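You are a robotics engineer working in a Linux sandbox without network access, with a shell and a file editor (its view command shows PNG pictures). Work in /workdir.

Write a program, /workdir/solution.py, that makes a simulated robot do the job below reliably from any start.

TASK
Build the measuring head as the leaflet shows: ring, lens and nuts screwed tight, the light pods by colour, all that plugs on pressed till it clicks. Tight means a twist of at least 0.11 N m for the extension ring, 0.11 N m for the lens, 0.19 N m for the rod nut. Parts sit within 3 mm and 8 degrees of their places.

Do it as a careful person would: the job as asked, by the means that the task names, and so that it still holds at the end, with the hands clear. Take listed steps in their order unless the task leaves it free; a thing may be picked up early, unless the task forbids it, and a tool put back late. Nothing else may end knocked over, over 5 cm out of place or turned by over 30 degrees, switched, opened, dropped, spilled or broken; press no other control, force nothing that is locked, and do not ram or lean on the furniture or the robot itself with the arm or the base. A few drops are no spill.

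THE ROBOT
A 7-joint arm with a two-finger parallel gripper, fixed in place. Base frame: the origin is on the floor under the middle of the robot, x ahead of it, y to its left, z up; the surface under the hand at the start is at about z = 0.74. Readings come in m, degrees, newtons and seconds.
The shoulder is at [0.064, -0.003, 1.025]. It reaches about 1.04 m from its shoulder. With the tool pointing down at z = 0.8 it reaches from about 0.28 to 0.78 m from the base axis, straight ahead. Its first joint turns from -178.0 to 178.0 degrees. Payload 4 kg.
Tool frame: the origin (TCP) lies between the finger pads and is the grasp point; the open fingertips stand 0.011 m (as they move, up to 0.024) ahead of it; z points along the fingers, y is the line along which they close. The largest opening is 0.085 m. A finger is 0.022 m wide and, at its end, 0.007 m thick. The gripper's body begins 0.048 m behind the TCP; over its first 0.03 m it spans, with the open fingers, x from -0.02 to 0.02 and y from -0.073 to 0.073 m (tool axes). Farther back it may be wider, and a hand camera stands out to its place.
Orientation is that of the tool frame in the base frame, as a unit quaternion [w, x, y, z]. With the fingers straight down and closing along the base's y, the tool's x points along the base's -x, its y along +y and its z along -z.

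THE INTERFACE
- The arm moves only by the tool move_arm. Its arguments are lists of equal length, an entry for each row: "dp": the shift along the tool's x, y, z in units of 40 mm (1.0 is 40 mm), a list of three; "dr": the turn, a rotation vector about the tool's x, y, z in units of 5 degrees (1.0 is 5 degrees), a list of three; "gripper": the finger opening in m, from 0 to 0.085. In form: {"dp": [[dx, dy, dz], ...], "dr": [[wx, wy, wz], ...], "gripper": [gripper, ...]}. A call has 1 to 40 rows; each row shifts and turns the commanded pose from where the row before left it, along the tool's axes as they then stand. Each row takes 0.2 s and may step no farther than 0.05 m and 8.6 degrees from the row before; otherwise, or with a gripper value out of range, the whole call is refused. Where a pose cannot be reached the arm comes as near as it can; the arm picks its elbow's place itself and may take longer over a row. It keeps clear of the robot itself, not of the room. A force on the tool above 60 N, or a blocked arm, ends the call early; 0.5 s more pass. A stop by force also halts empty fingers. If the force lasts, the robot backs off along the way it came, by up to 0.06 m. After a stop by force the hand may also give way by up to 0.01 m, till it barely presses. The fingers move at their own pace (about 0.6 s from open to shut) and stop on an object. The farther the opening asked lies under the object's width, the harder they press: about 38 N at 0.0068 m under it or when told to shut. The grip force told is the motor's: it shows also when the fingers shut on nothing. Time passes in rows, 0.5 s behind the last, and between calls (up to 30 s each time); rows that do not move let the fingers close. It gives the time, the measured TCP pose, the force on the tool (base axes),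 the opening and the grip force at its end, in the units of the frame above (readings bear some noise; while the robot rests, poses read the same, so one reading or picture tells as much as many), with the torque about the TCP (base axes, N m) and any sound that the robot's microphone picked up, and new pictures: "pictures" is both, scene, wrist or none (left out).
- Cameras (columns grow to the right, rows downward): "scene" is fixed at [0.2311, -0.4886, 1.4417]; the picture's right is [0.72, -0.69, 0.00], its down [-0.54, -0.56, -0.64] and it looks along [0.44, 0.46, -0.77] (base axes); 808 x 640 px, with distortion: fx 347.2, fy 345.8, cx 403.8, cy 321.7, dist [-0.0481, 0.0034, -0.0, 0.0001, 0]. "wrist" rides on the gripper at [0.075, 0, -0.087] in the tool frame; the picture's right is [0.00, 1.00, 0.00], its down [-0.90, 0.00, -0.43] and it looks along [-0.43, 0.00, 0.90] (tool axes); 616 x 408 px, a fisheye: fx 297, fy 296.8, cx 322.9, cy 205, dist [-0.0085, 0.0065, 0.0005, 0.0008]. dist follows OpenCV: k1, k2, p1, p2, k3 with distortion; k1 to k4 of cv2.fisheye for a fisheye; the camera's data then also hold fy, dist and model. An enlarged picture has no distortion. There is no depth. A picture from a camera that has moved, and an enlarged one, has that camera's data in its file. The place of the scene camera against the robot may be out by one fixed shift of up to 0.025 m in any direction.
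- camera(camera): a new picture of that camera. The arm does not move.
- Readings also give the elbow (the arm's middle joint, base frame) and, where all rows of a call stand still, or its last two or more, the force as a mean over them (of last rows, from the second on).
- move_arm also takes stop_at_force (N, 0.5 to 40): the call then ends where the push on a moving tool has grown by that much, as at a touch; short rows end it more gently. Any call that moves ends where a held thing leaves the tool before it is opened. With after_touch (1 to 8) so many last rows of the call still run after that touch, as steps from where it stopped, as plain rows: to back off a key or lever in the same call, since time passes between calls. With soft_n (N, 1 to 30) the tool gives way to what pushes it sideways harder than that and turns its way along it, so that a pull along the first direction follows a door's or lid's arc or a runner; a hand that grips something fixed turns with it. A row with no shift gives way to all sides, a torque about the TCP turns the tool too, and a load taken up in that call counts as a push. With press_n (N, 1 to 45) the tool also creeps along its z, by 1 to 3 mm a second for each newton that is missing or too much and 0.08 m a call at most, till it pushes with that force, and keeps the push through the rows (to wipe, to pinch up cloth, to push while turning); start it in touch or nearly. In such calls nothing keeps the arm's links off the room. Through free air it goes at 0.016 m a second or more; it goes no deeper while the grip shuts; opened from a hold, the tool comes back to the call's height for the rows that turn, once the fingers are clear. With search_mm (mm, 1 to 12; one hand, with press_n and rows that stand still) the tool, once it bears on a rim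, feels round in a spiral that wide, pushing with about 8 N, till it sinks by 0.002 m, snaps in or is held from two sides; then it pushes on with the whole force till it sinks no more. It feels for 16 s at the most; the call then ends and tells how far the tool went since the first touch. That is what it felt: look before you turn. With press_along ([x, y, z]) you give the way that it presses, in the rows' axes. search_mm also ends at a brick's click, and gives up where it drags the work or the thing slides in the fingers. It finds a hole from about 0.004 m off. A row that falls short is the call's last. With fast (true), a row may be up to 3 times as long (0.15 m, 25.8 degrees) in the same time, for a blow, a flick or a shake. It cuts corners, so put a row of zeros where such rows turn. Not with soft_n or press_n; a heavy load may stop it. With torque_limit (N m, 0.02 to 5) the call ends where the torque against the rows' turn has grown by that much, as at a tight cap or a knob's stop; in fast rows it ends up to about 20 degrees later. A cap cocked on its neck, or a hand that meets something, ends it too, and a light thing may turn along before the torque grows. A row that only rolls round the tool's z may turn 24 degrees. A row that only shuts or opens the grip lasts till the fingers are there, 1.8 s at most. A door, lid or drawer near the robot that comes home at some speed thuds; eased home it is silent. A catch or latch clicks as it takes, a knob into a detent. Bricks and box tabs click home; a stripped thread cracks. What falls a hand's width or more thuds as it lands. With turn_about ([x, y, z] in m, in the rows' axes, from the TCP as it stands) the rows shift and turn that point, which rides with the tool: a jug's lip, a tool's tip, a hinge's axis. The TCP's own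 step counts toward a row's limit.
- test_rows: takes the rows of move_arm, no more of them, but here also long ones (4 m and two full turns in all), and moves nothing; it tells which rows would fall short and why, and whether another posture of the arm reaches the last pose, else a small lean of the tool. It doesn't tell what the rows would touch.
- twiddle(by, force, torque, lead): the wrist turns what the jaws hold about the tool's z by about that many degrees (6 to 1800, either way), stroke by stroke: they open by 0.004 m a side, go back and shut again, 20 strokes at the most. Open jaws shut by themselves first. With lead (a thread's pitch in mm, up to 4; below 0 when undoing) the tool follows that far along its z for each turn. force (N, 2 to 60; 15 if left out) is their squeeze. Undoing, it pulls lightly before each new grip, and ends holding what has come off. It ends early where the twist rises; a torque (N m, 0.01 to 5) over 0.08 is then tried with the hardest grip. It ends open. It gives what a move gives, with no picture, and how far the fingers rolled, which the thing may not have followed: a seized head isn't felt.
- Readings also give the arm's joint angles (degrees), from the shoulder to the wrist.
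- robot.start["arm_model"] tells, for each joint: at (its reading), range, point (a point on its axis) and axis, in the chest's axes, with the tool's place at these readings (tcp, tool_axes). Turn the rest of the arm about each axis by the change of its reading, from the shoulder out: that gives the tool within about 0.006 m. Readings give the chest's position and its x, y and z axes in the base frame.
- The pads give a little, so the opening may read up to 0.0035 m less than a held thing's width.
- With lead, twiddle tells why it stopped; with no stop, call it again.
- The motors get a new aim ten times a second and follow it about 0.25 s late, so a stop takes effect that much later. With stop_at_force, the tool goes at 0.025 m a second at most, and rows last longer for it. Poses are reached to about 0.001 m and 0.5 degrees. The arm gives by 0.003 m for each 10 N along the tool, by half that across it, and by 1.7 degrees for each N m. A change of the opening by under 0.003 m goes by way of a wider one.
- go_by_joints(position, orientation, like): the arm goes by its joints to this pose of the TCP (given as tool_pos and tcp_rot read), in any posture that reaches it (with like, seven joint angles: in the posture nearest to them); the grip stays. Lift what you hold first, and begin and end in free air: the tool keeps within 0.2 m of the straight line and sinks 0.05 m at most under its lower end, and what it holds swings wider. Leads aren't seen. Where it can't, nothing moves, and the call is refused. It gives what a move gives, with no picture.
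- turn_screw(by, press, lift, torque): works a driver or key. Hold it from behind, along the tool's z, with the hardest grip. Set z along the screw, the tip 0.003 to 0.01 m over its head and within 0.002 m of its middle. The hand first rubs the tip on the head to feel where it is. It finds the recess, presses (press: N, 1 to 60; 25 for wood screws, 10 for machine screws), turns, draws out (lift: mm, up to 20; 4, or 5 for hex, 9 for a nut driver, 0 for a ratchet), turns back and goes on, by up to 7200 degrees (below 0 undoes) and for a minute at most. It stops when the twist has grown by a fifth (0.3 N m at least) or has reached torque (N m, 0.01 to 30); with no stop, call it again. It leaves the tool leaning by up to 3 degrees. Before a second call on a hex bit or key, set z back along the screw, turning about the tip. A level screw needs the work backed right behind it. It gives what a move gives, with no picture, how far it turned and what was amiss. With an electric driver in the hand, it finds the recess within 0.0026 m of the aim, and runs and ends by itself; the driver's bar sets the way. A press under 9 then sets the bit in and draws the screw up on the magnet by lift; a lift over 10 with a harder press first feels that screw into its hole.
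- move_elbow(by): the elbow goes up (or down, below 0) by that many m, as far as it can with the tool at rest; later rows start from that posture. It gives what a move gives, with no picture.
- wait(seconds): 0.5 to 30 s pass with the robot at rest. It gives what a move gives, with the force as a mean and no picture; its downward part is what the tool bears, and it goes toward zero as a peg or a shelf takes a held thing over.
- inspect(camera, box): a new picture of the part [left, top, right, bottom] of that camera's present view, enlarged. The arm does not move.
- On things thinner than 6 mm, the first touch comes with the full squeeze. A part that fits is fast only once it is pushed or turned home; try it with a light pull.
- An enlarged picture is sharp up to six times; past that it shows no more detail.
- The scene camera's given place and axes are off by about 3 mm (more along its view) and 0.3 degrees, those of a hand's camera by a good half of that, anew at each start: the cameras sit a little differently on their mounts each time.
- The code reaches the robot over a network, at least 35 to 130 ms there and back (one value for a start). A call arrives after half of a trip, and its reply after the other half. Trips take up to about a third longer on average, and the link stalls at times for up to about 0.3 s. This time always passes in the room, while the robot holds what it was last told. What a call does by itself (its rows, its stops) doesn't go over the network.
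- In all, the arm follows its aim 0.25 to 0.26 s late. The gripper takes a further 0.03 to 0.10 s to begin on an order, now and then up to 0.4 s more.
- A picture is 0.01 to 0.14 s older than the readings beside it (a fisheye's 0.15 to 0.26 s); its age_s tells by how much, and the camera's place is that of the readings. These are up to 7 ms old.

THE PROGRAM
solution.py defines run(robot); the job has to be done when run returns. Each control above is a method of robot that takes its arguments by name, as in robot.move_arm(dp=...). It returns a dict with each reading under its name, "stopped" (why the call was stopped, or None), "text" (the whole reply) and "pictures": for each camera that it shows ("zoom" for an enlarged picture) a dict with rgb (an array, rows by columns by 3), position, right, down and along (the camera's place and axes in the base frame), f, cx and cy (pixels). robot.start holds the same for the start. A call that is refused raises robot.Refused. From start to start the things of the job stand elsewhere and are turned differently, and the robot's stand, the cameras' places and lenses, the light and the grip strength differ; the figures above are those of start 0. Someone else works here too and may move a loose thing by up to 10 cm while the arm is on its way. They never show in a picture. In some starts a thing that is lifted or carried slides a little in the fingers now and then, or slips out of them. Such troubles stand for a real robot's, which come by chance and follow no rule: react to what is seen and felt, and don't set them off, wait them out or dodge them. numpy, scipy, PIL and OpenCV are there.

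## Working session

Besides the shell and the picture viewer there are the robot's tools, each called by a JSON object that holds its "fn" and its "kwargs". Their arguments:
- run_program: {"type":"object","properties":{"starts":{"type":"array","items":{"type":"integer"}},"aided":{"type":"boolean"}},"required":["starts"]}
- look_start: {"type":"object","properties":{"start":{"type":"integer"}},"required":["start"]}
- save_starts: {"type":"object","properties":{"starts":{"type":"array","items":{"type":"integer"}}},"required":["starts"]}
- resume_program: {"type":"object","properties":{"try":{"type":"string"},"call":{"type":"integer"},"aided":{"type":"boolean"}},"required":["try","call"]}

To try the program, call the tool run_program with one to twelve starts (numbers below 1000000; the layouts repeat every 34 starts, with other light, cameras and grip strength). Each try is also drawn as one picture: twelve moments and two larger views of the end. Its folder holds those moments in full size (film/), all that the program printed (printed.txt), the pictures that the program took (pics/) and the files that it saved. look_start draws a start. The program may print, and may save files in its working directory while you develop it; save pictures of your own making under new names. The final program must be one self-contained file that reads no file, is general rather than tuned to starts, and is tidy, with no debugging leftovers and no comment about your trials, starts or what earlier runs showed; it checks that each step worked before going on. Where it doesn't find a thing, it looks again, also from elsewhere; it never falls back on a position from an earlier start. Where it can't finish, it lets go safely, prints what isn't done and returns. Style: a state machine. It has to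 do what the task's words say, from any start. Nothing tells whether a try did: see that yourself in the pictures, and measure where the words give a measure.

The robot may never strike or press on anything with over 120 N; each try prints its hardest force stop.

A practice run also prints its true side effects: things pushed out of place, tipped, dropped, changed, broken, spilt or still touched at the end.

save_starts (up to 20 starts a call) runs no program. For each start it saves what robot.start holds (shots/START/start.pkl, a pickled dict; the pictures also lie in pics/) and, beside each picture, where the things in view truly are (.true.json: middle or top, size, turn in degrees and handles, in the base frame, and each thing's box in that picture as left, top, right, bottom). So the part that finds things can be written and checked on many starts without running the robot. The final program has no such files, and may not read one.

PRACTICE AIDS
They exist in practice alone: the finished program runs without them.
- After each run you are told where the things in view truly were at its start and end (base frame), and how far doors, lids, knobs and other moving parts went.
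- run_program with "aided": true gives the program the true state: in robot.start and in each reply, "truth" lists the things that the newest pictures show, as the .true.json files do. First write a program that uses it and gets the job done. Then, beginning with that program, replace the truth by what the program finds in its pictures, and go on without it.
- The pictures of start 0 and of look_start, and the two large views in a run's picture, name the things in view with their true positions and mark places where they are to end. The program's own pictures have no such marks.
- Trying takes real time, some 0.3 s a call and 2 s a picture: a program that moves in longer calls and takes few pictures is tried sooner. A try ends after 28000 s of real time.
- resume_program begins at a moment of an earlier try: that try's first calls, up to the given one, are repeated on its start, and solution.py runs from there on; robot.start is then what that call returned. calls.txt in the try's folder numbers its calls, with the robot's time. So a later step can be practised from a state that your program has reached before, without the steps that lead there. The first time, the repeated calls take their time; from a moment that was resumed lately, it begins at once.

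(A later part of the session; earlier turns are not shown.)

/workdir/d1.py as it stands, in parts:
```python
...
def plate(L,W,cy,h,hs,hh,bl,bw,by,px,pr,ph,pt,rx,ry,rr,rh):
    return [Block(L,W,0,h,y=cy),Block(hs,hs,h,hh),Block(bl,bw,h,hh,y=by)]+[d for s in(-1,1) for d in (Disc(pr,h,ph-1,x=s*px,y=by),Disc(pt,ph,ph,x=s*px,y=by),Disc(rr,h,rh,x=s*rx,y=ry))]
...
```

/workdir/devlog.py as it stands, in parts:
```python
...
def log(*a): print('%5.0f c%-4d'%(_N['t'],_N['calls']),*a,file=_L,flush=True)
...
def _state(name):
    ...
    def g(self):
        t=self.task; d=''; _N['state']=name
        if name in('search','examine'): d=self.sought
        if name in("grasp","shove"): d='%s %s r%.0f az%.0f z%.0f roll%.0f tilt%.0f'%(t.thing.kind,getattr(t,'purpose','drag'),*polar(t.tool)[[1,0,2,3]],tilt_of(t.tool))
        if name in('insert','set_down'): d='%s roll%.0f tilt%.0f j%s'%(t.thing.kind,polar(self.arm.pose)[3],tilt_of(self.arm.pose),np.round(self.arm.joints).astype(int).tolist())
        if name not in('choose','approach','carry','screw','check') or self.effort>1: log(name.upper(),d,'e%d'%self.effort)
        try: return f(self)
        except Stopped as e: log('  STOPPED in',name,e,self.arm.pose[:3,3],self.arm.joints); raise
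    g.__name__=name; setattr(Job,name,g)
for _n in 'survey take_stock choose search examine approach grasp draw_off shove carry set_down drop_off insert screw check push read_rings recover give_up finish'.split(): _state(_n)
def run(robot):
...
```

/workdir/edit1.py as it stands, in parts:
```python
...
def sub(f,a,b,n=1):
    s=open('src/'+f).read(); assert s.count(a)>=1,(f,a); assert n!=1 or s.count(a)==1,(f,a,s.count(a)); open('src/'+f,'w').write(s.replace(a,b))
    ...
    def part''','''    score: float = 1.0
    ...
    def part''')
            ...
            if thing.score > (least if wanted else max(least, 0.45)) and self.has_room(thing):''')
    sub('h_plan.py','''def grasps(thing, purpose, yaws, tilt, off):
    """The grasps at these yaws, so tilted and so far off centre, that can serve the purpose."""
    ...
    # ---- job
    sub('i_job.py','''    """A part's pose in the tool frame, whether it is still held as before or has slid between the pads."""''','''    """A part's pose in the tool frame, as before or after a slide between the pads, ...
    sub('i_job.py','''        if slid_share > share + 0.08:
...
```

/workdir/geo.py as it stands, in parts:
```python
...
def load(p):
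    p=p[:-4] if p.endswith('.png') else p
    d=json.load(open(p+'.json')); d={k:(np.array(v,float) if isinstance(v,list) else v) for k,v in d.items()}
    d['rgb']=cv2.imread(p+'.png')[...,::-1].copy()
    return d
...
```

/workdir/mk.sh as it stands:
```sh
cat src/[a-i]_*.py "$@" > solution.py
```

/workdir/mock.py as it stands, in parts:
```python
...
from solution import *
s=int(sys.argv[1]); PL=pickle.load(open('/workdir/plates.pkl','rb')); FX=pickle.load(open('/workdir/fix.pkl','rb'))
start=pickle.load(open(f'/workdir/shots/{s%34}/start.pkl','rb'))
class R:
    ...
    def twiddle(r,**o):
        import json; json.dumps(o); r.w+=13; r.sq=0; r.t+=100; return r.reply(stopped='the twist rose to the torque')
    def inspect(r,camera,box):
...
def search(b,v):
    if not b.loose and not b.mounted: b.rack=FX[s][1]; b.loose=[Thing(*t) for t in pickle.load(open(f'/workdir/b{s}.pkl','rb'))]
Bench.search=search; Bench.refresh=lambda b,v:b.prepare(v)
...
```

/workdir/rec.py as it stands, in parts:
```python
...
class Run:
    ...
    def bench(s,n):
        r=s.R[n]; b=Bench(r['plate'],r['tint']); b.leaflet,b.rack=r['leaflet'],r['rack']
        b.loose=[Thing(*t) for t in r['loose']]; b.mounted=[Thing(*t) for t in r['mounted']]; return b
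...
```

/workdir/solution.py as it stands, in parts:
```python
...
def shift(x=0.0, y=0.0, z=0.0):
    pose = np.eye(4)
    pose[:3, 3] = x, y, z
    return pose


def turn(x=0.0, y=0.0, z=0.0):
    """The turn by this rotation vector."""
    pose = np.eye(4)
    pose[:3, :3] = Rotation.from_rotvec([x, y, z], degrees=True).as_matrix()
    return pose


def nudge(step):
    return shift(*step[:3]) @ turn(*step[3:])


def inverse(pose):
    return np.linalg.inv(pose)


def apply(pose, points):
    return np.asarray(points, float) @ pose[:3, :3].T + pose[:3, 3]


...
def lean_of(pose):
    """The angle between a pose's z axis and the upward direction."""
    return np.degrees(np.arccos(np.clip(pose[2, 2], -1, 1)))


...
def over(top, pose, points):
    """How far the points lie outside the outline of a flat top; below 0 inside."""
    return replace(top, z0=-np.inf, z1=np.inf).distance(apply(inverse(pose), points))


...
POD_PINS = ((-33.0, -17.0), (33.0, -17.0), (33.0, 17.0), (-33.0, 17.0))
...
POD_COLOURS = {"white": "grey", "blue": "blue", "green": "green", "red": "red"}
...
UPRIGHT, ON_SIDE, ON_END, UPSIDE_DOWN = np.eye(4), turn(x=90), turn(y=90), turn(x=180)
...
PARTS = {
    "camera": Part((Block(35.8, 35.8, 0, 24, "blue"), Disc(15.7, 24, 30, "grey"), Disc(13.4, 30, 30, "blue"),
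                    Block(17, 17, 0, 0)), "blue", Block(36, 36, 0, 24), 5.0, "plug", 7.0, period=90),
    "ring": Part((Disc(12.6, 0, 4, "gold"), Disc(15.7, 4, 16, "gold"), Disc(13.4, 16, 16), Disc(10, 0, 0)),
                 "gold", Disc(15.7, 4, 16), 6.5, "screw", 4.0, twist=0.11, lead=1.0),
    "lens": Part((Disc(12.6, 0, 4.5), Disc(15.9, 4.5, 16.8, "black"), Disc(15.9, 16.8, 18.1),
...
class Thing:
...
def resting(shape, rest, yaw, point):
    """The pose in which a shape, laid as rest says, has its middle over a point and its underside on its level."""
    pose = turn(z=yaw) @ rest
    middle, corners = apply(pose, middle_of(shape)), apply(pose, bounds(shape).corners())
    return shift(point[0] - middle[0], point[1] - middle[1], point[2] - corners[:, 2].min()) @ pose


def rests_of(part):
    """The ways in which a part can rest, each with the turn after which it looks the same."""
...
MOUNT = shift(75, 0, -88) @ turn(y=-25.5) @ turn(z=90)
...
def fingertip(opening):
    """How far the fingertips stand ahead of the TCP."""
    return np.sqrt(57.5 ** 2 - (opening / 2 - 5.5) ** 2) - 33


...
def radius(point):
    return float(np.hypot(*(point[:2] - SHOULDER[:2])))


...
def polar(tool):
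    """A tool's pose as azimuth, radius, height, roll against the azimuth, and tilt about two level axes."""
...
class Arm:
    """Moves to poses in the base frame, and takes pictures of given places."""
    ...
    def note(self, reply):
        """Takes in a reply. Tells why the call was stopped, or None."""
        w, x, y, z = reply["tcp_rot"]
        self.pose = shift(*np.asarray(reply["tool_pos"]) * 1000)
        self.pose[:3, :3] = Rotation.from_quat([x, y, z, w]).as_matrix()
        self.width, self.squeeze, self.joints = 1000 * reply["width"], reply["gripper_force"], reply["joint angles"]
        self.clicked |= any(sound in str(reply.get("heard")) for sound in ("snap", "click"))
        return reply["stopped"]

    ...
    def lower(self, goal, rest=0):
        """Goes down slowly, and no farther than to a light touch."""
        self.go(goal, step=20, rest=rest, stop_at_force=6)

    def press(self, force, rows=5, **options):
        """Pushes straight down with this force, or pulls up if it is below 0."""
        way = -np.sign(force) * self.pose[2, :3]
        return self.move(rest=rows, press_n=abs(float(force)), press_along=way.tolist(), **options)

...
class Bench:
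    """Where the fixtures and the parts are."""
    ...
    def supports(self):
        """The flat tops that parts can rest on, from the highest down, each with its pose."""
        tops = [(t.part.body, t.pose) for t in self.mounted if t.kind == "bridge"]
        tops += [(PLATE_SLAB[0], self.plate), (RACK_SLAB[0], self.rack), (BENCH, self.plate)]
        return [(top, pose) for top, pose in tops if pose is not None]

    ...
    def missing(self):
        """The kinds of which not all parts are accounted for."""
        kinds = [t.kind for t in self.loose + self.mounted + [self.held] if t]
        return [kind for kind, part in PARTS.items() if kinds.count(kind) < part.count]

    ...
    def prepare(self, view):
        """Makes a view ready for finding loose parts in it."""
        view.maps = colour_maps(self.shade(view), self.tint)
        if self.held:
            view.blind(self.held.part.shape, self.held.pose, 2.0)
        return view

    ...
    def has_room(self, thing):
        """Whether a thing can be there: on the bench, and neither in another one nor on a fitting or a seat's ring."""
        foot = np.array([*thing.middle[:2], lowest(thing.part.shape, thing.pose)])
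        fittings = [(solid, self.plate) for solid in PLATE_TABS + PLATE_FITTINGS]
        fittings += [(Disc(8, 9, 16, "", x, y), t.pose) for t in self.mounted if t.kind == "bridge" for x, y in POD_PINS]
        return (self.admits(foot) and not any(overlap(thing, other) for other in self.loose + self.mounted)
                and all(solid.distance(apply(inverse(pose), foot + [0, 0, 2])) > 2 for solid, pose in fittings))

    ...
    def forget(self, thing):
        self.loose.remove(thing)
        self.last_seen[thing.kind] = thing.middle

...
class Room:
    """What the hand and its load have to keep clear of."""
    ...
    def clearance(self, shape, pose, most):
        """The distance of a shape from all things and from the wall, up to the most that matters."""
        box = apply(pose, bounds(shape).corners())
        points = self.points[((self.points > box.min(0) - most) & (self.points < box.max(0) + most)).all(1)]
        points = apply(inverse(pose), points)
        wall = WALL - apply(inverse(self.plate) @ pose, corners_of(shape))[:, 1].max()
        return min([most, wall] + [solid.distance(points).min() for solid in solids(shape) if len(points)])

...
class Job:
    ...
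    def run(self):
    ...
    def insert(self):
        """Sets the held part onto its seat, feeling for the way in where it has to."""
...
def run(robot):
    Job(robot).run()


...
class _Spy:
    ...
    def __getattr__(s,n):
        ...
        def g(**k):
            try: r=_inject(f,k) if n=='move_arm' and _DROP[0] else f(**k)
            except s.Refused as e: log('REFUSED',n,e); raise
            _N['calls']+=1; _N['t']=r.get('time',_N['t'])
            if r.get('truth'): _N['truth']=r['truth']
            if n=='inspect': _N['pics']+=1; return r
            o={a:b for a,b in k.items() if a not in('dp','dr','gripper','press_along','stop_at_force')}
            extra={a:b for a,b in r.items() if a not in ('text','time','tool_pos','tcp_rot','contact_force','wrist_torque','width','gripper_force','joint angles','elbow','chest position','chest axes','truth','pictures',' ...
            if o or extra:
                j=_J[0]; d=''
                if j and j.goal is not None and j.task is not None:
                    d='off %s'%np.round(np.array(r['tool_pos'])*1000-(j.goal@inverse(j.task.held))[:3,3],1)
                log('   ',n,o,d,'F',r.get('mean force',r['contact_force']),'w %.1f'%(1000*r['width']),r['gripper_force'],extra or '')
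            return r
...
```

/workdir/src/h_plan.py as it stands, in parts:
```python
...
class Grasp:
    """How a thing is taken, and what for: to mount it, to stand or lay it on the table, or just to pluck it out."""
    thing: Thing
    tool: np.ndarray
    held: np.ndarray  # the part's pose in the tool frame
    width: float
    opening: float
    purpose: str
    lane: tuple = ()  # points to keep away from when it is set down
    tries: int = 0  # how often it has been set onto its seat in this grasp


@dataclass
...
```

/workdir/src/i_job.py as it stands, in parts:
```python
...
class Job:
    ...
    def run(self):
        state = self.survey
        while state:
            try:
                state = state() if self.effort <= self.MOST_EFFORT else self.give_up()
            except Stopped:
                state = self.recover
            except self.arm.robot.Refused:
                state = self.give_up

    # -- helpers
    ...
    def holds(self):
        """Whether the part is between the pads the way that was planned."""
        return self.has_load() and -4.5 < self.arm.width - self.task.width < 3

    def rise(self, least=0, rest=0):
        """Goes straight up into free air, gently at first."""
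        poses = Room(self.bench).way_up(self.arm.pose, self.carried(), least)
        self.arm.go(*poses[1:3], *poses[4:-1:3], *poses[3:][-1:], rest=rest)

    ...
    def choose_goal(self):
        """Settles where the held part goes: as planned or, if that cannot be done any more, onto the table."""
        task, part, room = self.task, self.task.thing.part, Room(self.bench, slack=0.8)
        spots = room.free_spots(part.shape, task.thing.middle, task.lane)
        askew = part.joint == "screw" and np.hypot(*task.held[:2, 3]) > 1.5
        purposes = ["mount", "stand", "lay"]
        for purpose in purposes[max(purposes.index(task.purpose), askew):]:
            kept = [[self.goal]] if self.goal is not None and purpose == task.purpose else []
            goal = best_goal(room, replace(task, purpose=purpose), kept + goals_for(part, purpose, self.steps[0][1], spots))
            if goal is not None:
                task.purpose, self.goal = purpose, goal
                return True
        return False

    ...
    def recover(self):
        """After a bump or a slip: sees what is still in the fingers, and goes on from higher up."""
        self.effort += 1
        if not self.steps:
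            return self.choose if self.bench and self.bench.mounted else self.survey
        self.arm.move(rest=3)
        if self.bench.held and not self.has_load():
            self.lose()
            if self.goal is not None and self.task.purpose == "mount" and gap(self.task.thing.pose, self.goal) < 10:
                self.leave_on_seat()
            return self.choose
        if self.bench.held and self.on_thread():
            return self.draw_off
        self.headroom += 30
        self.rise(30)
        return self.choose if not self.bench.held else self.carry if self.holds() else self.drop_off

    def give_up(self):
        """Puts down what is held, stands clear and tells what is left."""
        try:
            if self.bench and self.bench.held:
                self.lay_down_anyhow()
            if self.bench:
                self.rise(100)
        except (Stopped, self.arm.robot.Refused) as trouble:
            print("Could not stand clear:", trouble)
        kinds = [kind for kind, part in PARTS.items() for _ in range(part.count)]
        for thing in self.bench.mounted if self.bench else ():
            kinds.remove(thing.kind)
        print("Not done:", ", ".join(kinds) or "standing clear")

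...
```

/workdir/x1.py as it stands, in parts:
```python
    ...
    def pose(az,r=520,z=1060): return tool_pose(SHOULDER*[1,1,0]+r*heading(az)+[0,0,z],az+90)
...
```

```bash
cd /workdir; cat src/e_search.py; cat edit1.py | head -20; cat lg.sh
```

```text
# ---------------------------------------------------------------- finding things by their colours

COLOURS = ("table", "grey", "black", "red", "gold", "green", "blue", "purple")
HUES = {"red": (8, 28), "gold": (68, 30), "green": (132, 32), "blue": (-120, 34), "purple": (-55, 28)}
GREY_TINT = np.array([-0.06, -0.095], np.float32)


def ramp(value, low, high):
    return np.clip((value - low) / (high - low), 0, 1)


def tint_and_light(view):
    """The logarithms of red over green and green over blue, and of the brightness."""
    level = cv2.GaussianBlur(view.rgb.astype(np.float32), (0, 0), 0.8) + 8
    return np.log(level[..., :2] / level[..., 1:]), np.log(level.mean(2))


def table_tint(views):
    """The commonest warm tint within the arm's reach."""
    samples = []
    for view in views:
        pixels = np.stack(np.meshgrid(*(np.arange(4, size, 6) for size in view.rgb.shape[1::-1])), -1).reshape(-1, 2)
        points = view.on_level(pixels, TABLE)
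        away = np.hypot(*(points - SHOULDER)[:, :2].T)
        samples.append(lookup(tint_and_light(view)[0], pixels)[(away > 380) & (away < 800) & view.shows(points)])
    samples = np.vstack(samples)
    counts, *edges = np.histogram2d(*samples.T, bins=80, range=[[-0.3, 0.5]] * 2)
    counts = cv2.GaussianBlur(counts, (0, 0), 1.2)
    peaks = np.argwhere((counts == cv2.dilate(counts, np.ones((5, 5)))) & (counts > 0.15 * counts.max()))
    tint = max(edges[0][peaks] + 0.005, key=sum)
    return np.median(samples[np.linalg.norm(samples - tint, axis=1) < 0.03], 0)


def colour_maps(view, table):
    """For each pixel and each of the COLOURS, from 0 to 255: how well it suits."""
    tint, light = tint_and_light(view)
    plain = ramp(np.linalg.norm(tint - table, axis=2), 0.065, 0.035)
    light -= np.percentile(light[plain > 0.5], 60) if plain.mean() > 0.05 else np.median(light)
    tint -= table + GREY_TINT
    depth, hue = np.linalg.norm(tint, axis=2), np.degrees(np.arctan2(tint[..., 1], tint[..., 0]))
    maps = {name: ramp(np.abs(wrap(hue - middle)), half + 6, half - 6) * ramp(depth, 0.14, 0.24) * (1 - plain)
            for name, (middle, half) in HUES.items()}
    maps["gold"] *= ramp(depth, 0.18, 0.28)
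    maps["table"] = plain * ramp(light, -1.2, -0.7)
    maps["black"] = ramp(light, -0.4, -0.8) * ramp(depth, 0.65, 0.45)
    maps["grey"] = (1 - plain) * ramp(depth, 0.24, 0.14) * ramp(light, -1.0, -0.6)
    return np.stack([np.rint(255 * maps[name]).astype(np.uint8) for name in COLOURS], 2)


@dataclass
class Sketch:
    """Pixels on a shape and round it, with the colour that each should have or, round it, should not have."""
    pixels: np.ndarray
    colours: np.ndarray
    round_it: np.ndarray
    depths: np.ndarray
    pitch: float


def sketch(shape, pose, view):
    coloured = tuple(solid for solid in shape if solid.colour)
    centre = apply(pose, middle_of(coloured))
    pitch = np.clip(bounds(coloured).length / 22, 1.3, 5.0) * view.scale(centre)
    low, high = view.window(coloured, pose)
    if (high - low).max() > 200 * pitch:
        return None
    pixels = np.stack(np.meshgrid(*(np.arange(a - 3 * pitch, b + 3 * pitch, pitch) for a, b in zip(low, high))), -1)
    depths, piece = view.cast(shape, pose, pixels)
    numbers = np.array([COLOURS.index(solid.colour) + 1 if solid.colour else 0 for solid in shape] + [0], np.uint8)
    colours = numbers[piece]
    beside = np.where(cv2.dilate(colours, np.ones((3, 3))) > 0, cv2.dilate(colours, np.ones((3, 3))),
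                      cv2.dilate(colours, np.ones((5, 5))))
    round_it = (piece < 0) & (beside > 1)
    colours = np.where(round_it, beside, colours)
    keep = colours > 0
    depths = np.where(round_it, view.depth(centre), depths)
    return Sketch(pixels[keep], colours[keep].astype(int) - 1, round_it[keep], depths[keep], pitch)


def colour_scores(view, drawn, moves):
    """For each move of a sketch in the picture, from 0 to 1: how well the colours agree."""
    pixels = drawn.pixels + moves[:, None]
    seen = view.inside(pixels) & (drawn.depths < lookup(view.cover, pixels / view.COARSE))
    u, v = (np.clip(np.rint(pixels[..., k]), 0, view.maps.shape[1 - k] - 1).astype(int) for k in (0, 1))
    agrees = np.abs(drawn.round_it - view.maps[v, u, drawn.colours] / np.float32(255))
    groups = np.where(drawn.round_it, -1, drawn.colours)
    members = (groups[:, None] == np.unique(groups)).astype(np.float32)
    counts = seen @ members
    shares = ((agrees * seen) @ members + 0.5) / (counts + 1.5)
    weights = np.sqrt(members.sum(0)) * np.where(np.unique(groups) < 0, 1.5, 1.0)
    return np.exp(np.log(shares) @ weights / weights.sum()) * ramp(seen[:, ~drawn.round_it].mean(1), 0.3, 0.7)


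def best_by_colour(shape, pose, view, reach):
    """Slides a pose on its level by up to about reach, to where the colours agree best. Gives score and pose."""
    drawn = sketch(shape, pose, view)
    if drawn is None or drawn.round_it.all():
        return 0.0, pose
    centre = apply(pose, middle_of(tuple(solid for solid in shape if solid.colour)))
    grid = np.stack(np.meshgrid(*[np.arange(-2, 3)] * 2), -1).reshape(-1, 2)
    move, step, score = np.zeros(2), max(reach * view.scale(centre) / 2.5, 0.31 * drawn.pitch), 0.0
    while step > 0.3 * drawn.pitch:
        moves = move + step * grid
        scores = colour_scores(view, drawn, moves)
        move, score, step = moves[scores.argmax()], float(scores.max()), step / 3
        if score < 0.25:
            break
    return score, shift(*view.on_level(view.project(centre) + move, centre[2]) - centre) @ pose


def edge_score(shape, pose, view, blur=0.3):
    points, ways = visible_edges(shape, pose, view, 24)
    if len(points) < 10:
        return 0.0
    return float(edge_scores(view, view.slopes(blur * view.scale(pose[:3, 3])), pose[None], points, ways).mean())


def spots(view, colour, size, least, admits):
    """The pixels where a colour, smoothed over so many mm, has a peak. admits tells which pixels count."""
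    sigma = size * view.scale(view.on_level(np.array(view.rgb.shape[1::-1]) / 2, TABLE)) / 3
    shrink = int(np.clip(sigma / 2, 3, 12))
    small = cv2.resize(view.maps[..., COLOURS.index(colour)] / np.float32(255), None, fx=1 / shrink, fy=1 / shrink,
                       interpolation=cv2.INTER_AREA)
    pixels = (np.stack(np.meshgrid(*map(np.arange, small.shape[::-1])), -1) + 0.5) * shrink
    small = cv2.GaussianBlur(small * admits(pixels), (0, 0), sigma / shrink)
    span = 2 * int(1.5 * sigma / shrink) + 1
    small *= small == cv2.dilate(small, np.ones((span, span)))
    found = []
    while small.max() > least and len(found) < 8:
        found.append(pixels[np.unravel_index(small.argmax(), small.shape)])
        small[np.linalg.norm(pixels - found[-1], axis=2) < 2 * sigma] = 0
    return found


def snap(shape, pose, view, reach, swing):
    """Moves a pose on its level onto the edges of a picture."""
    for pitch in (reach / 3, reach / 9):
        axes = shift(*apply(pose, middle_of(shape)))
        pose = align(shape, pose, [view], [reach, reach, 0, 0, 0, swing], axes, max(pitch, 0.4))
        reach, swing = reach / 3, swing / 3
    return pose


def find_slab(slab_shape, view, admits):
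    """The poses at which a grey slab may lie on the table."""
    box = bounds(slab_shape)
    for pixel in spots(view, "grey", box.width, 0.4, lambda pixels: view.open_to(pixels, TABLE, admits)):
        point = [*view.on_level(pixel, TABLE + box.z1)[:2], TABLE]
        trials = [best_by_colour(slab_shape, resting(slab_shape, UPRIGHT, yaw, point), view, 40) for yaw in range(0, 180, 10)]
        score, pose = max(trials, key=lambda trial: trial[0])
        if score > 0.6:
            yield score, pose


def find_plate(views):
    """The best pose for the base plate, with its score."""
    found, middle = [(0.0, None)], shift(*middle_of(PLATE_SLAB))
    for view in views:
        for score, pose in find_slab(PLATE_SLAB, view, lambda points: np.linalg.norm(points - SHOULDER, axis=-1) < 900):
            for yaw in (0, 180):
                trial = snap(PLATE, pose @ middle @ turn(z=yaw) @ inverse(middle), view, 8, 7)
                found.append((score * edge_score(PLATE_FITTINGS[:4], trial, view), trial))
    return max(found, key=lambda trial: trial[0])


def find_racks(views, admits):
    """The poses at which the tubes' rack may be, the likeliest first."""
    found = []
    for view in views:
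        for score, pose in find_slab(RACK_SLAB, view, admits):
            pose = snap(RACK_SLAB, snap(RACK_SLAB, pose, view, 12, 7), view, 3, 2)
            found.append((score * edge_score(RACK_SLAB, pose, view), pose))
    return [pose for score, pose in sorted(found, key=lambda trial: -trial[0]) if score > 0.25]


def racked_tubes(rack, views):
    """The tubes that the views show on a rack's pins."""
    shape, found = PARTS["tube"].shape, []
    for view in views:
        for x in RACK_PINS:
            pose = rack @ shift(x, 0, RACK_SLAB[0].z1)
            if view.shows(apply(pose, [[0, 0, 25.0], [0, 0, 70.0]])).all():
                pose = snap(shape, pose, view, 7, 0)
                found.append(Thing("tube", pose, edge_score(shape, pose, view)))
    return [thing for thing in found if thing.score > 0.42]


def find_leaflet(views, plate):
    """The pose behind the plate at which the leaflet's outline parts the table from what is not table."""
    def outline(grow):
        half = LEAFLET.length / 2 + grow
        return apply(LEAFLET_LEAN, [[x, -grow, 0] for x in np.linspace(-200, 200, 24)]
                     + [[x, y, 0] for x in (-half, half) for y in np.linspace(10, 130, 12)])

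    pose = plate @ shift(y=190)
    for ranges, pitch in (([160, 90, 0, 0, 0, 16], 10.0), ([12, 12, 0, 0, 0, 3], 3.0)):
        poses = pose @ steps_within(ranges, [pitch] * 5 + [pitch / 4])
        gain, count = np.zeros(len(poses)), 40
        for view in views:
            table = cv2.blur(view.maps[..., COLOURS.index("table")] / np.float32(255), (5, 5))
            inner, outer = (view.project(place(poses, outline(grow))) for grow in (-pitch, pitch))
            seen = view.inside(inner) & view.inside(outer)
            gain += (seen * (lookup(table, outer) - lookup(table, inner))).sum(1)
            count += seen.sum(1)
        pose, score = poses[np.argmax(gain / count)], np.max(gain / count)
    return score, pose


def judged(kind, pose, view):
    """The thing with a score that tells how well the view's colours and edges bear it out."""
    shape = PARTS[kind].shape
    return Thing(kind, pose, best_by_colour(shape, pose, view, 2)[0] * edge_score(shape, pose, view))


def guesses(kind, point, view, rests):
    """For each way of resting, the best pose of a part that rests near a point."""
    shape = PARTS[kind].shape
    size = radius_of(shape)
    for rest, period in rests:
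        stride = 10 if size > 30 else 15
        trials = [best_by_colour(shape, resting(shape, rest, yaw, point), view, 0.8 * size + 4)
                  for yaw in np.arange(0, period or 1, stride)]
        score, pose = max(trials, key=lambda trial: trial[0])
        if score > 0.5:
            thing = judged(kind, snap(shape, pose, view, 2.5 + size / 20, 0.7 * stride if period else 0), view)
            yield thing if rest is UPRIGHT else replace(thing, score=0.92 * thing.score)


def outlined(kind, top, at, view, rests):
    """For each way of resting, the pose on a flat top that edges alone bear out best: for a part of the top's colour."""
    shape, centre = PARTS[kind].shape, apply(at, [top.x, top.y, top.z1])
    moves = at @ steps_within([top.length / 2, top.width / 2, 0, 0, 0, 0], [2.0] * 6) @ inverse(at)
    pixels = np.stack(np.meshgrid(*map(np.arange, view.rgb.shape[1::-1])), -1)
    slopes = view.slopes(view.scale(centre)) * (over(top, at, view.on_level(pixels, centre[2])) < -3)[..., None]
    for rest, period in rests:
        trials = []
        for yaw in np.arange(0, period or 1, 8):
            pose = resting(shape, rest, yaw, centre)
            points, ways = facing_edges(shape, pose, view, 16)
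            scores = (edge_scores(view, slopes, moves @ pose, points, ways) * view.shows(place(moves @ pose, points))).mean(1)
            trials.append((scores.max(), moves[scores.argmax()] @ pose))
        pose = snap(shape, max(trials, key=lambda trial: trial[0])[1], view, 3, 5 if period else 0)
        yield Thing(kind, pose, edge_score(shape, pose, view) - 0.15)


def attitudes(part, pitch):
    """Turns, about so many degrees apart, that cover the ways in which a part may come to lie."""
    for lean in np.arange(0, 181 if part.period < 360 else 60, pitch):
        for way in np.linspace(0, 360, int(360 * np.sin(np.radians(lean)) / pitch) + 1, endpoint=False):
            yield from (turn(z=way) @ turn(y=lean) @ turn(z=spin) for spin in np.arange(0, part.period or 1, pitch))


def triangulated(shape, pose, views, reach):
    """Shifts a pose to where its colours agree best with views from several sides. Gives score and pose."""
    scores, poses = zip(*(best_by_colour(shape, pose, view, reach) for view in views))
    ways = [apply(slid, middle_of(shape)) - view.eye for slid, view in zip(poses, views)]
    across = [(score ** 2 + 0.01) * (np.eye(3) - np.outer(way, way) / (way @ way)) for score, way in zip(scores, ways)]
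    point = np.linalg.solve(sum(across), sum(flat @ view.eye for flat, view in zip(across, views)))
    return np.mean(scores), shift(*point - apply(pose, middle_of(shape))) @ pose


def raised(shape, pose, supports):
    """A pose lifted out of the flat tops that the shape would be sunk into."""
    for top, at in supports[::-1]:
        skin = apply(inverse(at) @ pose, skin_of(shape, radius_of(shape) / 6))
        pose = shift(z=(top.z1 - skin[top.distance(skin) < 0, 2]).max(initial=0)) @ pose
    return pose


def tumbled(part, point, views, supports):
    """The likely poses of a part that lies anyhow near a point, each with the share of its edges that the views show."""
    shape, middle, spin = part.shape, shift(*middle_of(part.shape)), bool(part.period)

    def best(centres, reach, count=1):
        trials = [triangulated(shape, centre @ inverse(middle), views, reach) for centre in centres]
        trials = [(score, raised(shape, pose, supports)) for score, pose in trials]
        merits = [score * sum(edge_score(shape, pose, view, 0.8) for view in views) for score, pose in trials]
        return [trials[k][1] @ middle for k in np.argsort(merits)[::-1][:count]]

    point = best([shift(*point) @ attitude for attitude in attitudes(part, 45)], 30)[0][:3, 3]
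    for centre in best([shift(*point) @ attitude for attitude in attitudes(part, 18)], 5, 16):
        for swing in (9, 4):
            centre = best(centre @ steps_within([0, 0, 0, swing, swing, swing * spin], [swing] * 6), 2)[0]
        pose = centre @ inverse(middle)
        for ranges in ([2, 2, 2, 0, 0, 0], [0, 0, 0, 8, 8, 8 * spin], [1, 1, 1, 0, 0, 0]):
            pose = align(shape, pose, views, ranges, pose @ middle, max(0.5, radius_of(shape) / 50))
        yield fit(shape, pose, views, [1, 1, 1, 3, 3, 3 * spin], pose @ middle)


def measure_resting(thing, *views):
    """The pose of a thing that rests about where it was seen, and the share of its edges found."""
    shape, swing = thing.part.shape, 4.0 * thing.has_yaw
    pose = snap(shape, thing.pose, views[0], 2 + radius_of(shape) / 12, swing)
    return fit(shape, pose, views, [1, 1, 0, 0, 0, swing / 4], shift(*apply(pose, middle_of(shape))))


def overlap(thing, other):
    """Whether two things would take up the same room."""
    for one, two in ((thing, other), (other, thing)):
        inner = middle_of(one.part.shape) + 0.6 * (bounds(one.part.shape).corners() - middle_of(one.part.shape))
        points = apply(inverse(two.pose) @ one.pose, np.vstack([inner, inner.mean(0)]))
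        if min(solid.distance(points).min() for solid in solids(two.part.shape)) < 0.5:
            return True
    return False
import re
def sub(f,a,b,n=1):
    s=open('src/'+f).read(); assert s.count(a)>=1,(f,a); assert n!=1 or s.count(a)==1,(f,a,s.count(a)); open('src/'+f,'w').write(s.replace(a,b))
if __name__=='__main__':
    sub('a_geometry.py','dataclass, field, replace','dataclass, replace')
    sub('b_parts.py','''    shape = Disc(8.85, 0, 14, colour), Disc(6.35, 15.3, 15.3, "grey"), Disc(5.6, 15.3, 15.3, "grey"), Disc(3.5, 0, 0)
    return Part(shape, colour, shape[0], 3.0, "plug", 7.0)''','''    return Part((Disc(8.9, 0, 8, colour), Disc(8.9, 8, 14.2, colour), Disc(6.5, 15.5, 15.5, "grey"),
                 Disc(5.5, 15.5, 15.5, "grey"), Disc(3.5, 0, 0)), colour, Disc(8.85, 0, 14), 3.0, "plug", 7.0)''')
    sub('b_parts.py','''Disc(15.9, 4.5, 30.4, "black"), Disc(12.9, 30.4, 35.4, "black"),
                  Disc(10.5, 37, 37)), "black",''','''Disc(15.9, 4.5, 16.8, "black"), Disc(15.9, 16.8, 18.1),
                  Disc(15.9, 18.1, 30.4, "black"), Disc(12.9, 30.4, 35.4, "black"), Disc(10.5, 37, 37)),
                 "black",''')
    sub('b_parts.py','''Disc(6.9, 31, 40.5, "gold"), Disc(5.5, 42, 42, "gold"), Disc(2.4, 42, 42)),''','''Disc(6.7, 31, 41, "gold"), Disc(6.9, 10.5, 10.5, "black"), Disc(2.5, 41.6, 41.6)),''')
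    sub('b_parts.py','''Part((Disc(12.75, 0, 14.5, "red"), Disc(4.35, 14.5, 14.5), Disc(4.35, 0, 0)),
                "red", Disc(12.75, 0, 14.5),''','''Part((Disc(8, 0, 3, "red"), Disc(12.75, 3, 14.5, "red"), Disc(4.4, 14.5, 14.5), Disc(4.4, 0, 0)),
                "red", Disc(12.75, 3, 14.5),''')
    sub('b_parts.py','''    score: float = 1.0

    @property
    def part''','''    score: float = 1.0
# compact log view
sed -e 's/np.float64//g' -e "s/'stopped in row [0-9]*': .*//" -e 's/  */ /g' -e "s/'by': 1800, 'force': 15, //" -e 's/move_arm //' -e 's/the twist at the wrist rose to the torque asked for/TIGHT/' -e "s/'press_n': /p/" "$1" | grep -v -E "CHOOSE|APPROACH|CARRY|CHECK|SCREW|p1.5" | cut -c1-${2:-190}
```

```bash
cd /workdir; cp -r src src_v4
cat > e17.py <<'E'
from edit1 import sub
sub('i_job.py','''        askew = part.joint == "screw" and np.hypot(*task.held[:2, 3]) > 1.5
        purposes = ["mount", "stand", "lay"]
        for purpose in purposes[max(purposes.index(task.purpose), askew):]:''','''        purposes = ["mount", "stand", "lay"]
        purposes = purposes[purposes.index(task.purpose):]
        if task.purpose == "mount" and part.joint == "screw" and np.hypot(*task.held[:2, 3]) > 1.5:
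            purposes.remove("mount")
        for purpose in purposes:''')
sub('i_job.py','''            except self.arm.robot.Refused:
                state = self.give_up
''','''            except Exception as trouble:
                print("Trying anew after", repr(trouble))
                self.effort += 3
                state = self.recover
''')
sub('i_job.py','''        self.headroom += 30
        self.rise(30)
        return self.choose if not self.bench.held else self.carry if self.holds() else self.drop_off
''','''        self.headroom += 30
        self.rise(30)
        if not self.bench.held:
            return self.choose
        self.task.mishaps += 1
        return self.carry if self.holds() and self.task.mishaps < 4 else self.drop_off
''')
sub('i_job.py','''        except (Stopped, self.arm.robot.Refused) as trouble:
            print("Could not stand clear:", trouble)''','''        except Exception as trouble:
            print("Could not stand clear:", repr(trouble))''')
sub('h_plan.py','''    tries: int = 0  # how often it has been set onto its seat in this grasp
''','''    tries: int = 0  # how often it has been set onto its seat in this grasp
    mishaps: int = 0
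''')
E
python e17.py
python - <<'E'
s=open('/workdir/devlog.py').read()
s=s.replace("""        except Stopped as e: log('  STOPPED in',name,e,self.arm.pose[:3,3],self.arm.joints); raise
""","""        except Stopped as e: log('  STOPPED in',name,e,self.arm.pose[:3,3],self.arm.joints); raise
        except Exception: log('  EXCEPTION in',name,_tb.format_exc()); print('EXCEPTION in',name); raise
""")
open('/workdir/devlog.py','w').write(s)
E
sh mk.sh devlog.py; export OMP_NUM_THREADS=1; time python mock.py 55; tail -3 /tmp/mock/log.txt
```

```text
The measuring head is built.
  939 c419      move_arm {'press_n': 1.5} off [-0.  0.  0.] F [0, 0, 0] w 17.7 37 
  941 c422  FINISH  e0
  943 c423  END real 24 s cpu 25 pics 148
real	0m25.021s
user	0m24.560s
sys	0m0.443s
```

```bash
cd /workdir; cat > fuzz.py <<'E'
# fuzz of the state machine (vision stubbed, random troubles)
import sys,pickle,os,numpy as np,json
s=int(sys.argv[1]); seed=int(sys.argv[2]); K=float(sys.argv[3]) if len(sys.argv)>3 else 1
d=f'/tmp/fuzz/{s}_{seed}'; os.makedirs(d,exist_ok=True); sys.path.insert(0,'/workdir'); os.chdir(d)
import solution as S
from solution import *
G=np.random.default_rng(seed*100+s); P=lambda p:G.random()<p*K
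PL=pickle.load(open('/workdir/plates.pkl','rb')); FX=pickle.load(open('/workdir/fix.pkl','rb'))
start=pickle.load(open(f'/workdir/shots/{s%34}/start.pkl','rb'))
class R:
    class Refused(Exception): pass
    def __init__(r):
        r.start=start; r.pose=Arm(r).pose; r.t=0; r.w=85; r.sq=0; r.empty=False
    def reply(r,**k):
        x,y,z,w=Rotation.from_matrix(r.pose[:3,:3]).as_quat()
        return {'stopped':None,'time':r.t,'tool_pos':r.pose[:3,3]/1000,'tcp_rot':[w,x,y,z],'width':r.w/1000,'gripper_force':r.sq,'joint angles':[0,10,0,80,0,80,polar(r.pose)[3]],'contact_force':[0,0,0],**k}
    def move_arm(r,dp,dr,gripper,**o):
        json.dumps([dp,dr,gripper,o],allow_nan=False); J=S._J[0]; k={}
        assert 1<=len(dp)<=40 and all(0<=g<=0.085 for g in gripper)
        assert 1<=o.get('press_n',1)<=45
        n=len(dp); moving=np.abs(dp).sum()>0
        if moving and P(0.012): n=G.integers(1,n+1); k['stopped']='fuzz force'
        g=gripper[-1]*1000
        if g>0: r.empty=False
        elif r.sq==0 and P(0.06): r.empty=True
        if moving and J.bench and J.bench.held and not r.empty and P(0.02): n=G.integers(1,n+1); k['stopped']='fuzz left'; r.empty=True
        for p,q in list(zip(dp,dr))[:n]:
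            assert np.linalg.norm(p)*40<=50 and np.linalg.norm(q)*5<=8.6
            r.pose=r.pose@nudge([*np.array(p)*40,*np.array(q)*5]); r.t+=max(0.2,np.linalg.norm(p)*40/25 if 'stop_at_force' in o else 0)
        r.t+=0.6
        if g==0 and r.sq==0: r.dw=8 if P(0.04) else 0
        r.w,r.sq=((0 if r.empty or not isinstance(J.task,Grasp) else J.task.width+r.dw),37) if g==0 else (g,0)
        if o.get('press_n',0)>2 and J.bench.held:
            down=(r.pose[:3,:3]@o['press_along'])[2]<0
            if not down: r.pose[2,3]+=15*(G.random()<0.4)
            elif J.goal is not None and not P(0.25) and S._N['state']!='drop_off':
                r.pose[2,3]=(J.goal@inverse(J.task.held))[2,3]
                if o['press_n']>12: k['heard']='snap'
        if o.get('press_n',0)>24 and not J.bench.held and not P(0.4): k['heard']='snap'
        return r.reply(**k)
    def twiddle(r,**o):
        json.dumps(o); assert 6<=abs(o['by'])<=1800 and abs(o['lead'])<=4; r.w+=13; r.sq=0; r.t+=100
        return r.reply(stopped=None if P(0.3) else 'other' if P(0.15) else 'the twist rose to the torque')
    def inspect(r,camera,box):
        assert box[2]>box[0] and box[3]>box[1],box
        c=r.pose@MOUNT; return r.reply(pictures={'zoom':dict(rgb=np.full((120,120,3),99,np.uint8),f=80.,cx=60,cy=60,position=c[:3,3]/1000,right=c[:3,0],down=c[:3,1],along=c[:3,2])})
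S.table_tint=lambda v:PL[s][1]; S.find_plate=lambda v:(0.1 if P(0.1) else 1,PL[s][0]); S.find_leaflet=lambda v,p:(1,FX[s][0])
S.calibrate=lambda p,v,m:(p,0.1 if P(0.1) else 1); S.measure_resting=lambda t,*v:(t.pose,0.2 if P(0.07) else 1)
def held(sh,h,v,w):
    if P(0.1):
        pads=shift(z=fingertip(w)-8); a=G.choice([0.3,1])
        h=pads@shift(G.normal()*3*a,0,G.normal()*2*a)@turn(y=G.normal()*15*a*a)@inverse(pads)@h; S.log('    FUZZ slide')
    return h,0.1 if P(0.03) else 1
S.measure_held=held
S.measure_seated=lambda p,s,v:(s@shift(z=4*P(0.12)),0.1 if P(0.06) else 1)
S.pod_steps=lambda b,v:[] if P(0.3) else [(n+' pod',b@shift(x,y,10)) for n,(x,y) in zip(POD_COLOURS,POD_PINS)]
def place(b,kind,lean=0):
    part=PARTS[kind]; last=b.last_seen.get(kind,b.plate[:3,3])
    for i in range(300):
        p=last+G.normal(size=3)*(30+i/2); rests=rests_of(part)
        rest=rests[G.integers(len(rests))][0] if kind in b.fallen and kind!='bridge' else UPRIGHT
        p[2]=next((pose[2,3]+top.z1 for top,pose in b.supports() if over(top,pose,p)<0),0)
        t=Thing(kind,resting(part.shape,turn(x=lean)@rest,G.random()*360,p))
        if p[2] and 300<radius(p)<850 and b.has_room(t) and Room(b).clearance(part.shape,t.pose@shift(z=0),3)>-0.5: return t
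def search(b,v):
    if not b.loose and not b.mounted and b.rack is None: b.rack=FX[s][1]; b.loose=[Thing(*t) for t in pickle.load(open(f'/workdir/b{s}.pkl','rb'))]
    for kind in b.missing():
        t=place(b,kind) if G.random()<0.5 else None
        if t: b.loose.append(t); S.log('    FUZZ found',kind,apply(inverse(b.plate),t.middle).round(),round(lean_of(t.pose)))
def refresh(b,v):
    b.prepare(v)
    if b.loose and P(0.02): b.forget(b.loose[G.integers(len(b.loose))])
    b.search([v])
def identify(b,kind,point,views):
    t=place(b,kind,G.choice([0,0,15])) if G.random()<0.8 and kind in b.missing() else None
    if t: t.examined=True; b.loose.append(t); S.log('    FUZZ identified',kind,apply(inverse(b.plate),t.middle).round(),round(lean_of(t.pose)))
    else: b.refuted.append((kind,point))
Bench.search=search; Bench.refresh=refresh; Bench.identify=identify
Bench.lead=lambda b,k,v: b.last_seen.get(k) if G.random()<0.2 else None
S.run(R())
E
export OMP_NUM_THREADS=1; ls b*.pkl; (for a in "55 1" "42 1" "58 1"; do echo $a $(timeout 180 python fuzz.py $a 2>&1 | tail -4); done > o1.txt &  for a in "34 1" "39 1" "45 1"; do echo $a $(timeout 180 python fuzz.py $a 2>&1| tail -4); done > o2.txt; wait); cat o1.txt o2.txt
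```

```text
b34.pkl
b35.pkl
b39.pkl
b42.pkl
b45.pkl
b48.pkl
b51.pkl
b55.pkl
b58.pkl
b63.pkl
b65.pkl
55 1 The measuring head is built.
42 1 The measuring head is built.
58 1 The measuring head is built.
34 1 The measuring head is built.
39 1 The measuring head is built.
45 1 The measuring head is built.
```

```bash
cd /workdir; export OMP_NUM_THREADS=1; tail -qn1 /tmp/fuzz/*/log.txt; cat > fz.sh <<'E'
# sh fz.sh seed K starts...
seed=$1; k=$2; shift; shift
for s in "$@"; do echo $s $seed $(timeout 400 python fuzz.py $s $seed $k 2>&1 | tail -4) $(tail -n1 /tmp/fuzz/${s}_$seed/log.txt | cut -c1-60); done
E
(sh fz.sh 2 2 34 35 39 42 45 48 > o1.txt & sh fz.sh 2 2 51 55 58 63 65 > o2.txt; wait); cat o1.txt o2.txt
```

```text
 1549 c684  END real 20 s cpu 20 pics 239
 1368 c449  END real 12 s cpu 13 pics 159
 1494 c509  END real 21 s cpu 21 pics 182
 1093 c502  END real 31 s cpu 31 pics 177
 2199 c735  END real 31 s cpu 31 pics 251
 2177 c612  END real 18 s cpu 18 pics 214
34 2 Not done: ring, lens, filter, driver, laser, laser, tube, tube, bridge, nut, nut, white pod, blue pod, green pod, red pod 1269 c482 END real 21 s cpu 22 pics 186
35 2 The measuring head is built. 2377 c1135 END real 43 s cpu 43 pics 386
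39 2 Not done: tube, bridge, nut, nut, white pod, blue pod, green pod, red pod 2206 c1143 END real 28 s cpu 29 pics 422
42 2 The measuring head is built. 2504 c671 END real 25 s cpu 25 pics 231
45 2 Not done: ring, lens, filter, driver, laser, laser, tube, tube, bridge, nut, nut, white pod, blue pod, green pod, red pod 1790 c517 END real 23 s cpu 23 pics 184
48 2 Not done: ring, lens, filter, driver, laser, laser, tube, tube, bridge, nut, nut, white pod, blue pod, green pod, red pod 1357 c469 END real 25 s cpu 25 pics 164
51 2 Not done: lens, filter, driver, laser, laser, tube, tube, bridge, nut, nut, white pod, blue pod, green pod, red pod 2451 c601 END real 21 s cpu 21 pics 239
55 2 The measuring head is built. 2946 c1308 END real 54 s cpu 54 pics 447
58 2 The measuring head is built. 5198 c1766 END real 123 s cpu 122 pics 632
63 2 Not done: driver, laser, laser, tube, tube, bridge, nut, nut, white pod, blue pod, green pod, red pod 1988 c797 END real 18 s cpu 19 pics 287
65 2 The measuring head is built. 4185 c1094 END real 42 s cpu 41 pics 383
```

```bash
cd /workdir; grep -c EXCEPTION /tmp/fuzz/*/log.txt | grep -v ':0'; for r in 34_2 48_2; do grep -E "^ *[0-9]+ c[0-9]+ +([A-Z_]{4,} |STOPPED|FUZZ)" /tmp/fuzz/$r/log.txt | tail -75 | awk '{ $1="";$2=""; print }' | sed 's/  */ /g' | cut -c1-46 | tr '\n' '|'; echo; echo; done
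```

```text
 FUZZ slide| CARRY e20| DROP_OFF e20| CHOOSE e21| SEARCH ring e21| STOPPED in search fuzz force [ 372.02 -366.33| RECOVER e21| CHOOSE e22| SEARCH ring e22| EXAMINE ring e22| CHOOSE e22| SEARCH ring e22| FUZZ found ring [ 346. -159. 16.] 90| EXAMINE ring e22| FUZZ identified ring [ 348. -111. 8.] 180| CHOOSE e22| APPROACH e22| GRASP ring lay r516 az-50 z767 roll50 tilt45 | STOPPED in grasp fuzz force [ 392.32 -394.56 | RECOVER e23| CHOOSE e24| APPROACH e24| GRASP ring lay r516 az-50 z767 roll50 tilt45 | STOPPED in grasp fuzz force [ 392.32 -394.56 | RECOVER e25| CHOOSE e26| APPROACH e26| GRASP ring lay r516 az-50 z767 roll50 tilt45 | CARRY e27| SET_DOWN ring roll-92 tilt45 j[0, 10, 0, 80, | CHOOSE e27| APPROACH e27| GRASP ring stand r506 az-60 z767 roll-88 tilt| CARRY e28| SET_DOWN ring roll-66 tilt45 j[0, 10, 0, 80, | CHOOSE e28| APPROACH e28| GRASP ring mount r545 az-55 z770 roll-5 tilt0| CARRY e29| INSERT ring roll6 tilt0 j[0, 10, 0, 80, 0, 80| SCREW e29| CHECK e29| CHOOSE e29| APPROACH e29| GRASP ring mount r434 az-6 z808 roll6 tilt0 e| DRAW_OFF e30| CARRY e30| FUZZ slide| INSERT ring roll6 tilt0 j[0, 10, 0, 80, 0, 80| SCREW e30| CHECK e30| CHOOSE e30| SEARCH ring e30| FUZZ found ring [98. 15. 28.] 90| EXAMINE ring e30| FUZZ identified ring [ 86. -27. 24.] 165| CHOOSE e30| APPROACH e30| GRASP ring pluck r426 az-18 z779 roll-2 tilt0| CHOOSE e31| SEARCH ring e31| FUZZ found ring [ 83. -66. 28.] 90| EXAMINE ring e31| FUZZ identified ring [ 65. -120. 8.] 0| CHOOSE e31| APPROACH e31| GRASP ring mount r331 az-20 z770 roll-55 tilt| CHOOSE e32| SEARCH ring e32| FUZZ found ring [ 37. -116. 8.] 180| EXAMINE ring e32| FUZZ identified ring [ 30. -94. 8.] 0| CHOOSE e32| APPROACH e32| GIVE_UP e33|

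 SEARCH white pod e21| FUZZ found white pod [ 176. -184. 8.] 0| CHOOSE e21| APPROACH e21| GRASP ring stand r449 az51 z768 roll-5 tilt37| CARRY e22| STOPPED in carry fuzz left [344.89 346.62 838| RECOVER e22| CHOOSE e23| SEARCH ring e23| CHOOSE e23| SEARCH ring e23| STOPPED in search fuzz force [ 332.47 333.89 | RECOVER e23| CHOOSE e24| SEARCH ring e24| FUZZ found ring [-150. -90. 8.] 0| EXAMINE ring e24| STOPPED in examine fuzz force [350.74 354.69 | RECOVER e24| CHOOSE e25| SEARCH ring e25| CHOOSE e25| SEARCH ring e25| FUZZ found ring [-193. -75. 16.] 90| FUZZ found bridge [263. 186. 8.] 0| EXAMINE ring e25| FUZZ identified ring [-199. -61. 16.] 90| CHOOSE e25| APPROACH e25| GRASP ring lay r496 az56 z775 roll-7 tilt0 e2| CHOOSE e26| SEARCH ring e26| CHOOSE e26| SEARCH ring e26| CHOOSE e26| SEARCH ring e26| FUZZ found ring [-207. -67. 16.] 90| EXAMINE ring e26| FUZZ identified ring [-212. -44. 17.] 105| CHOOSE e26| APPROACH e26| GRASP ring lay r515 az57 z775 roll-35 tilt0 e| CARRY e27| FUZZ slide| SET_DOWN ring roll-90 tilt15 j[0, 10, 0, 80, | CHOOSE e27| APPROACH e27| GRASP ring stand r480 az57 z768 roll-88 tilt3| CARRY e28| SET_DOWN ring roll-89 tilt53 j[0, 10, 0, 80, | CHOOSE e28| APPROACH e28| GRASP ring mount r551 az88 z770 roll3 tilt0 e| STOPPED in grasp fuzz force [ 81.17 550.69 77| RECOVER e29| CHOOSE e30| APPROACH e30| GRASP ring mount r551 az88 z770 roll3 tilt0 e| CHOOSE e31| SEARCH ring e31| FUZZ found ring [-467. -159. 16.] 90| EXAMINE ring e31| CHOOSE e31| SEARCH ring e31| FUZZ found ring [-457. -161. 8.] 0| EXAMINE ring e31| FUZZ identified ring [-448. -121. 12.] 165| CHOOSE e31| APPROACH e31| GRASP ring pluck r544 az84 z767 roll16 tilt0 | CARRY e32| DROP_OFF e32| STOPPED in drop_off fuzz left [117.62 540.91 | GIVE_UP e33|
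```

```bash
cd /workdir; sh mk.sh devlog.py; free -m
```

```text
               total        used        free      shared  buff/cache   available
Mem:            3984         360        3461          13         397        3624
Swap:              0           0           0
```

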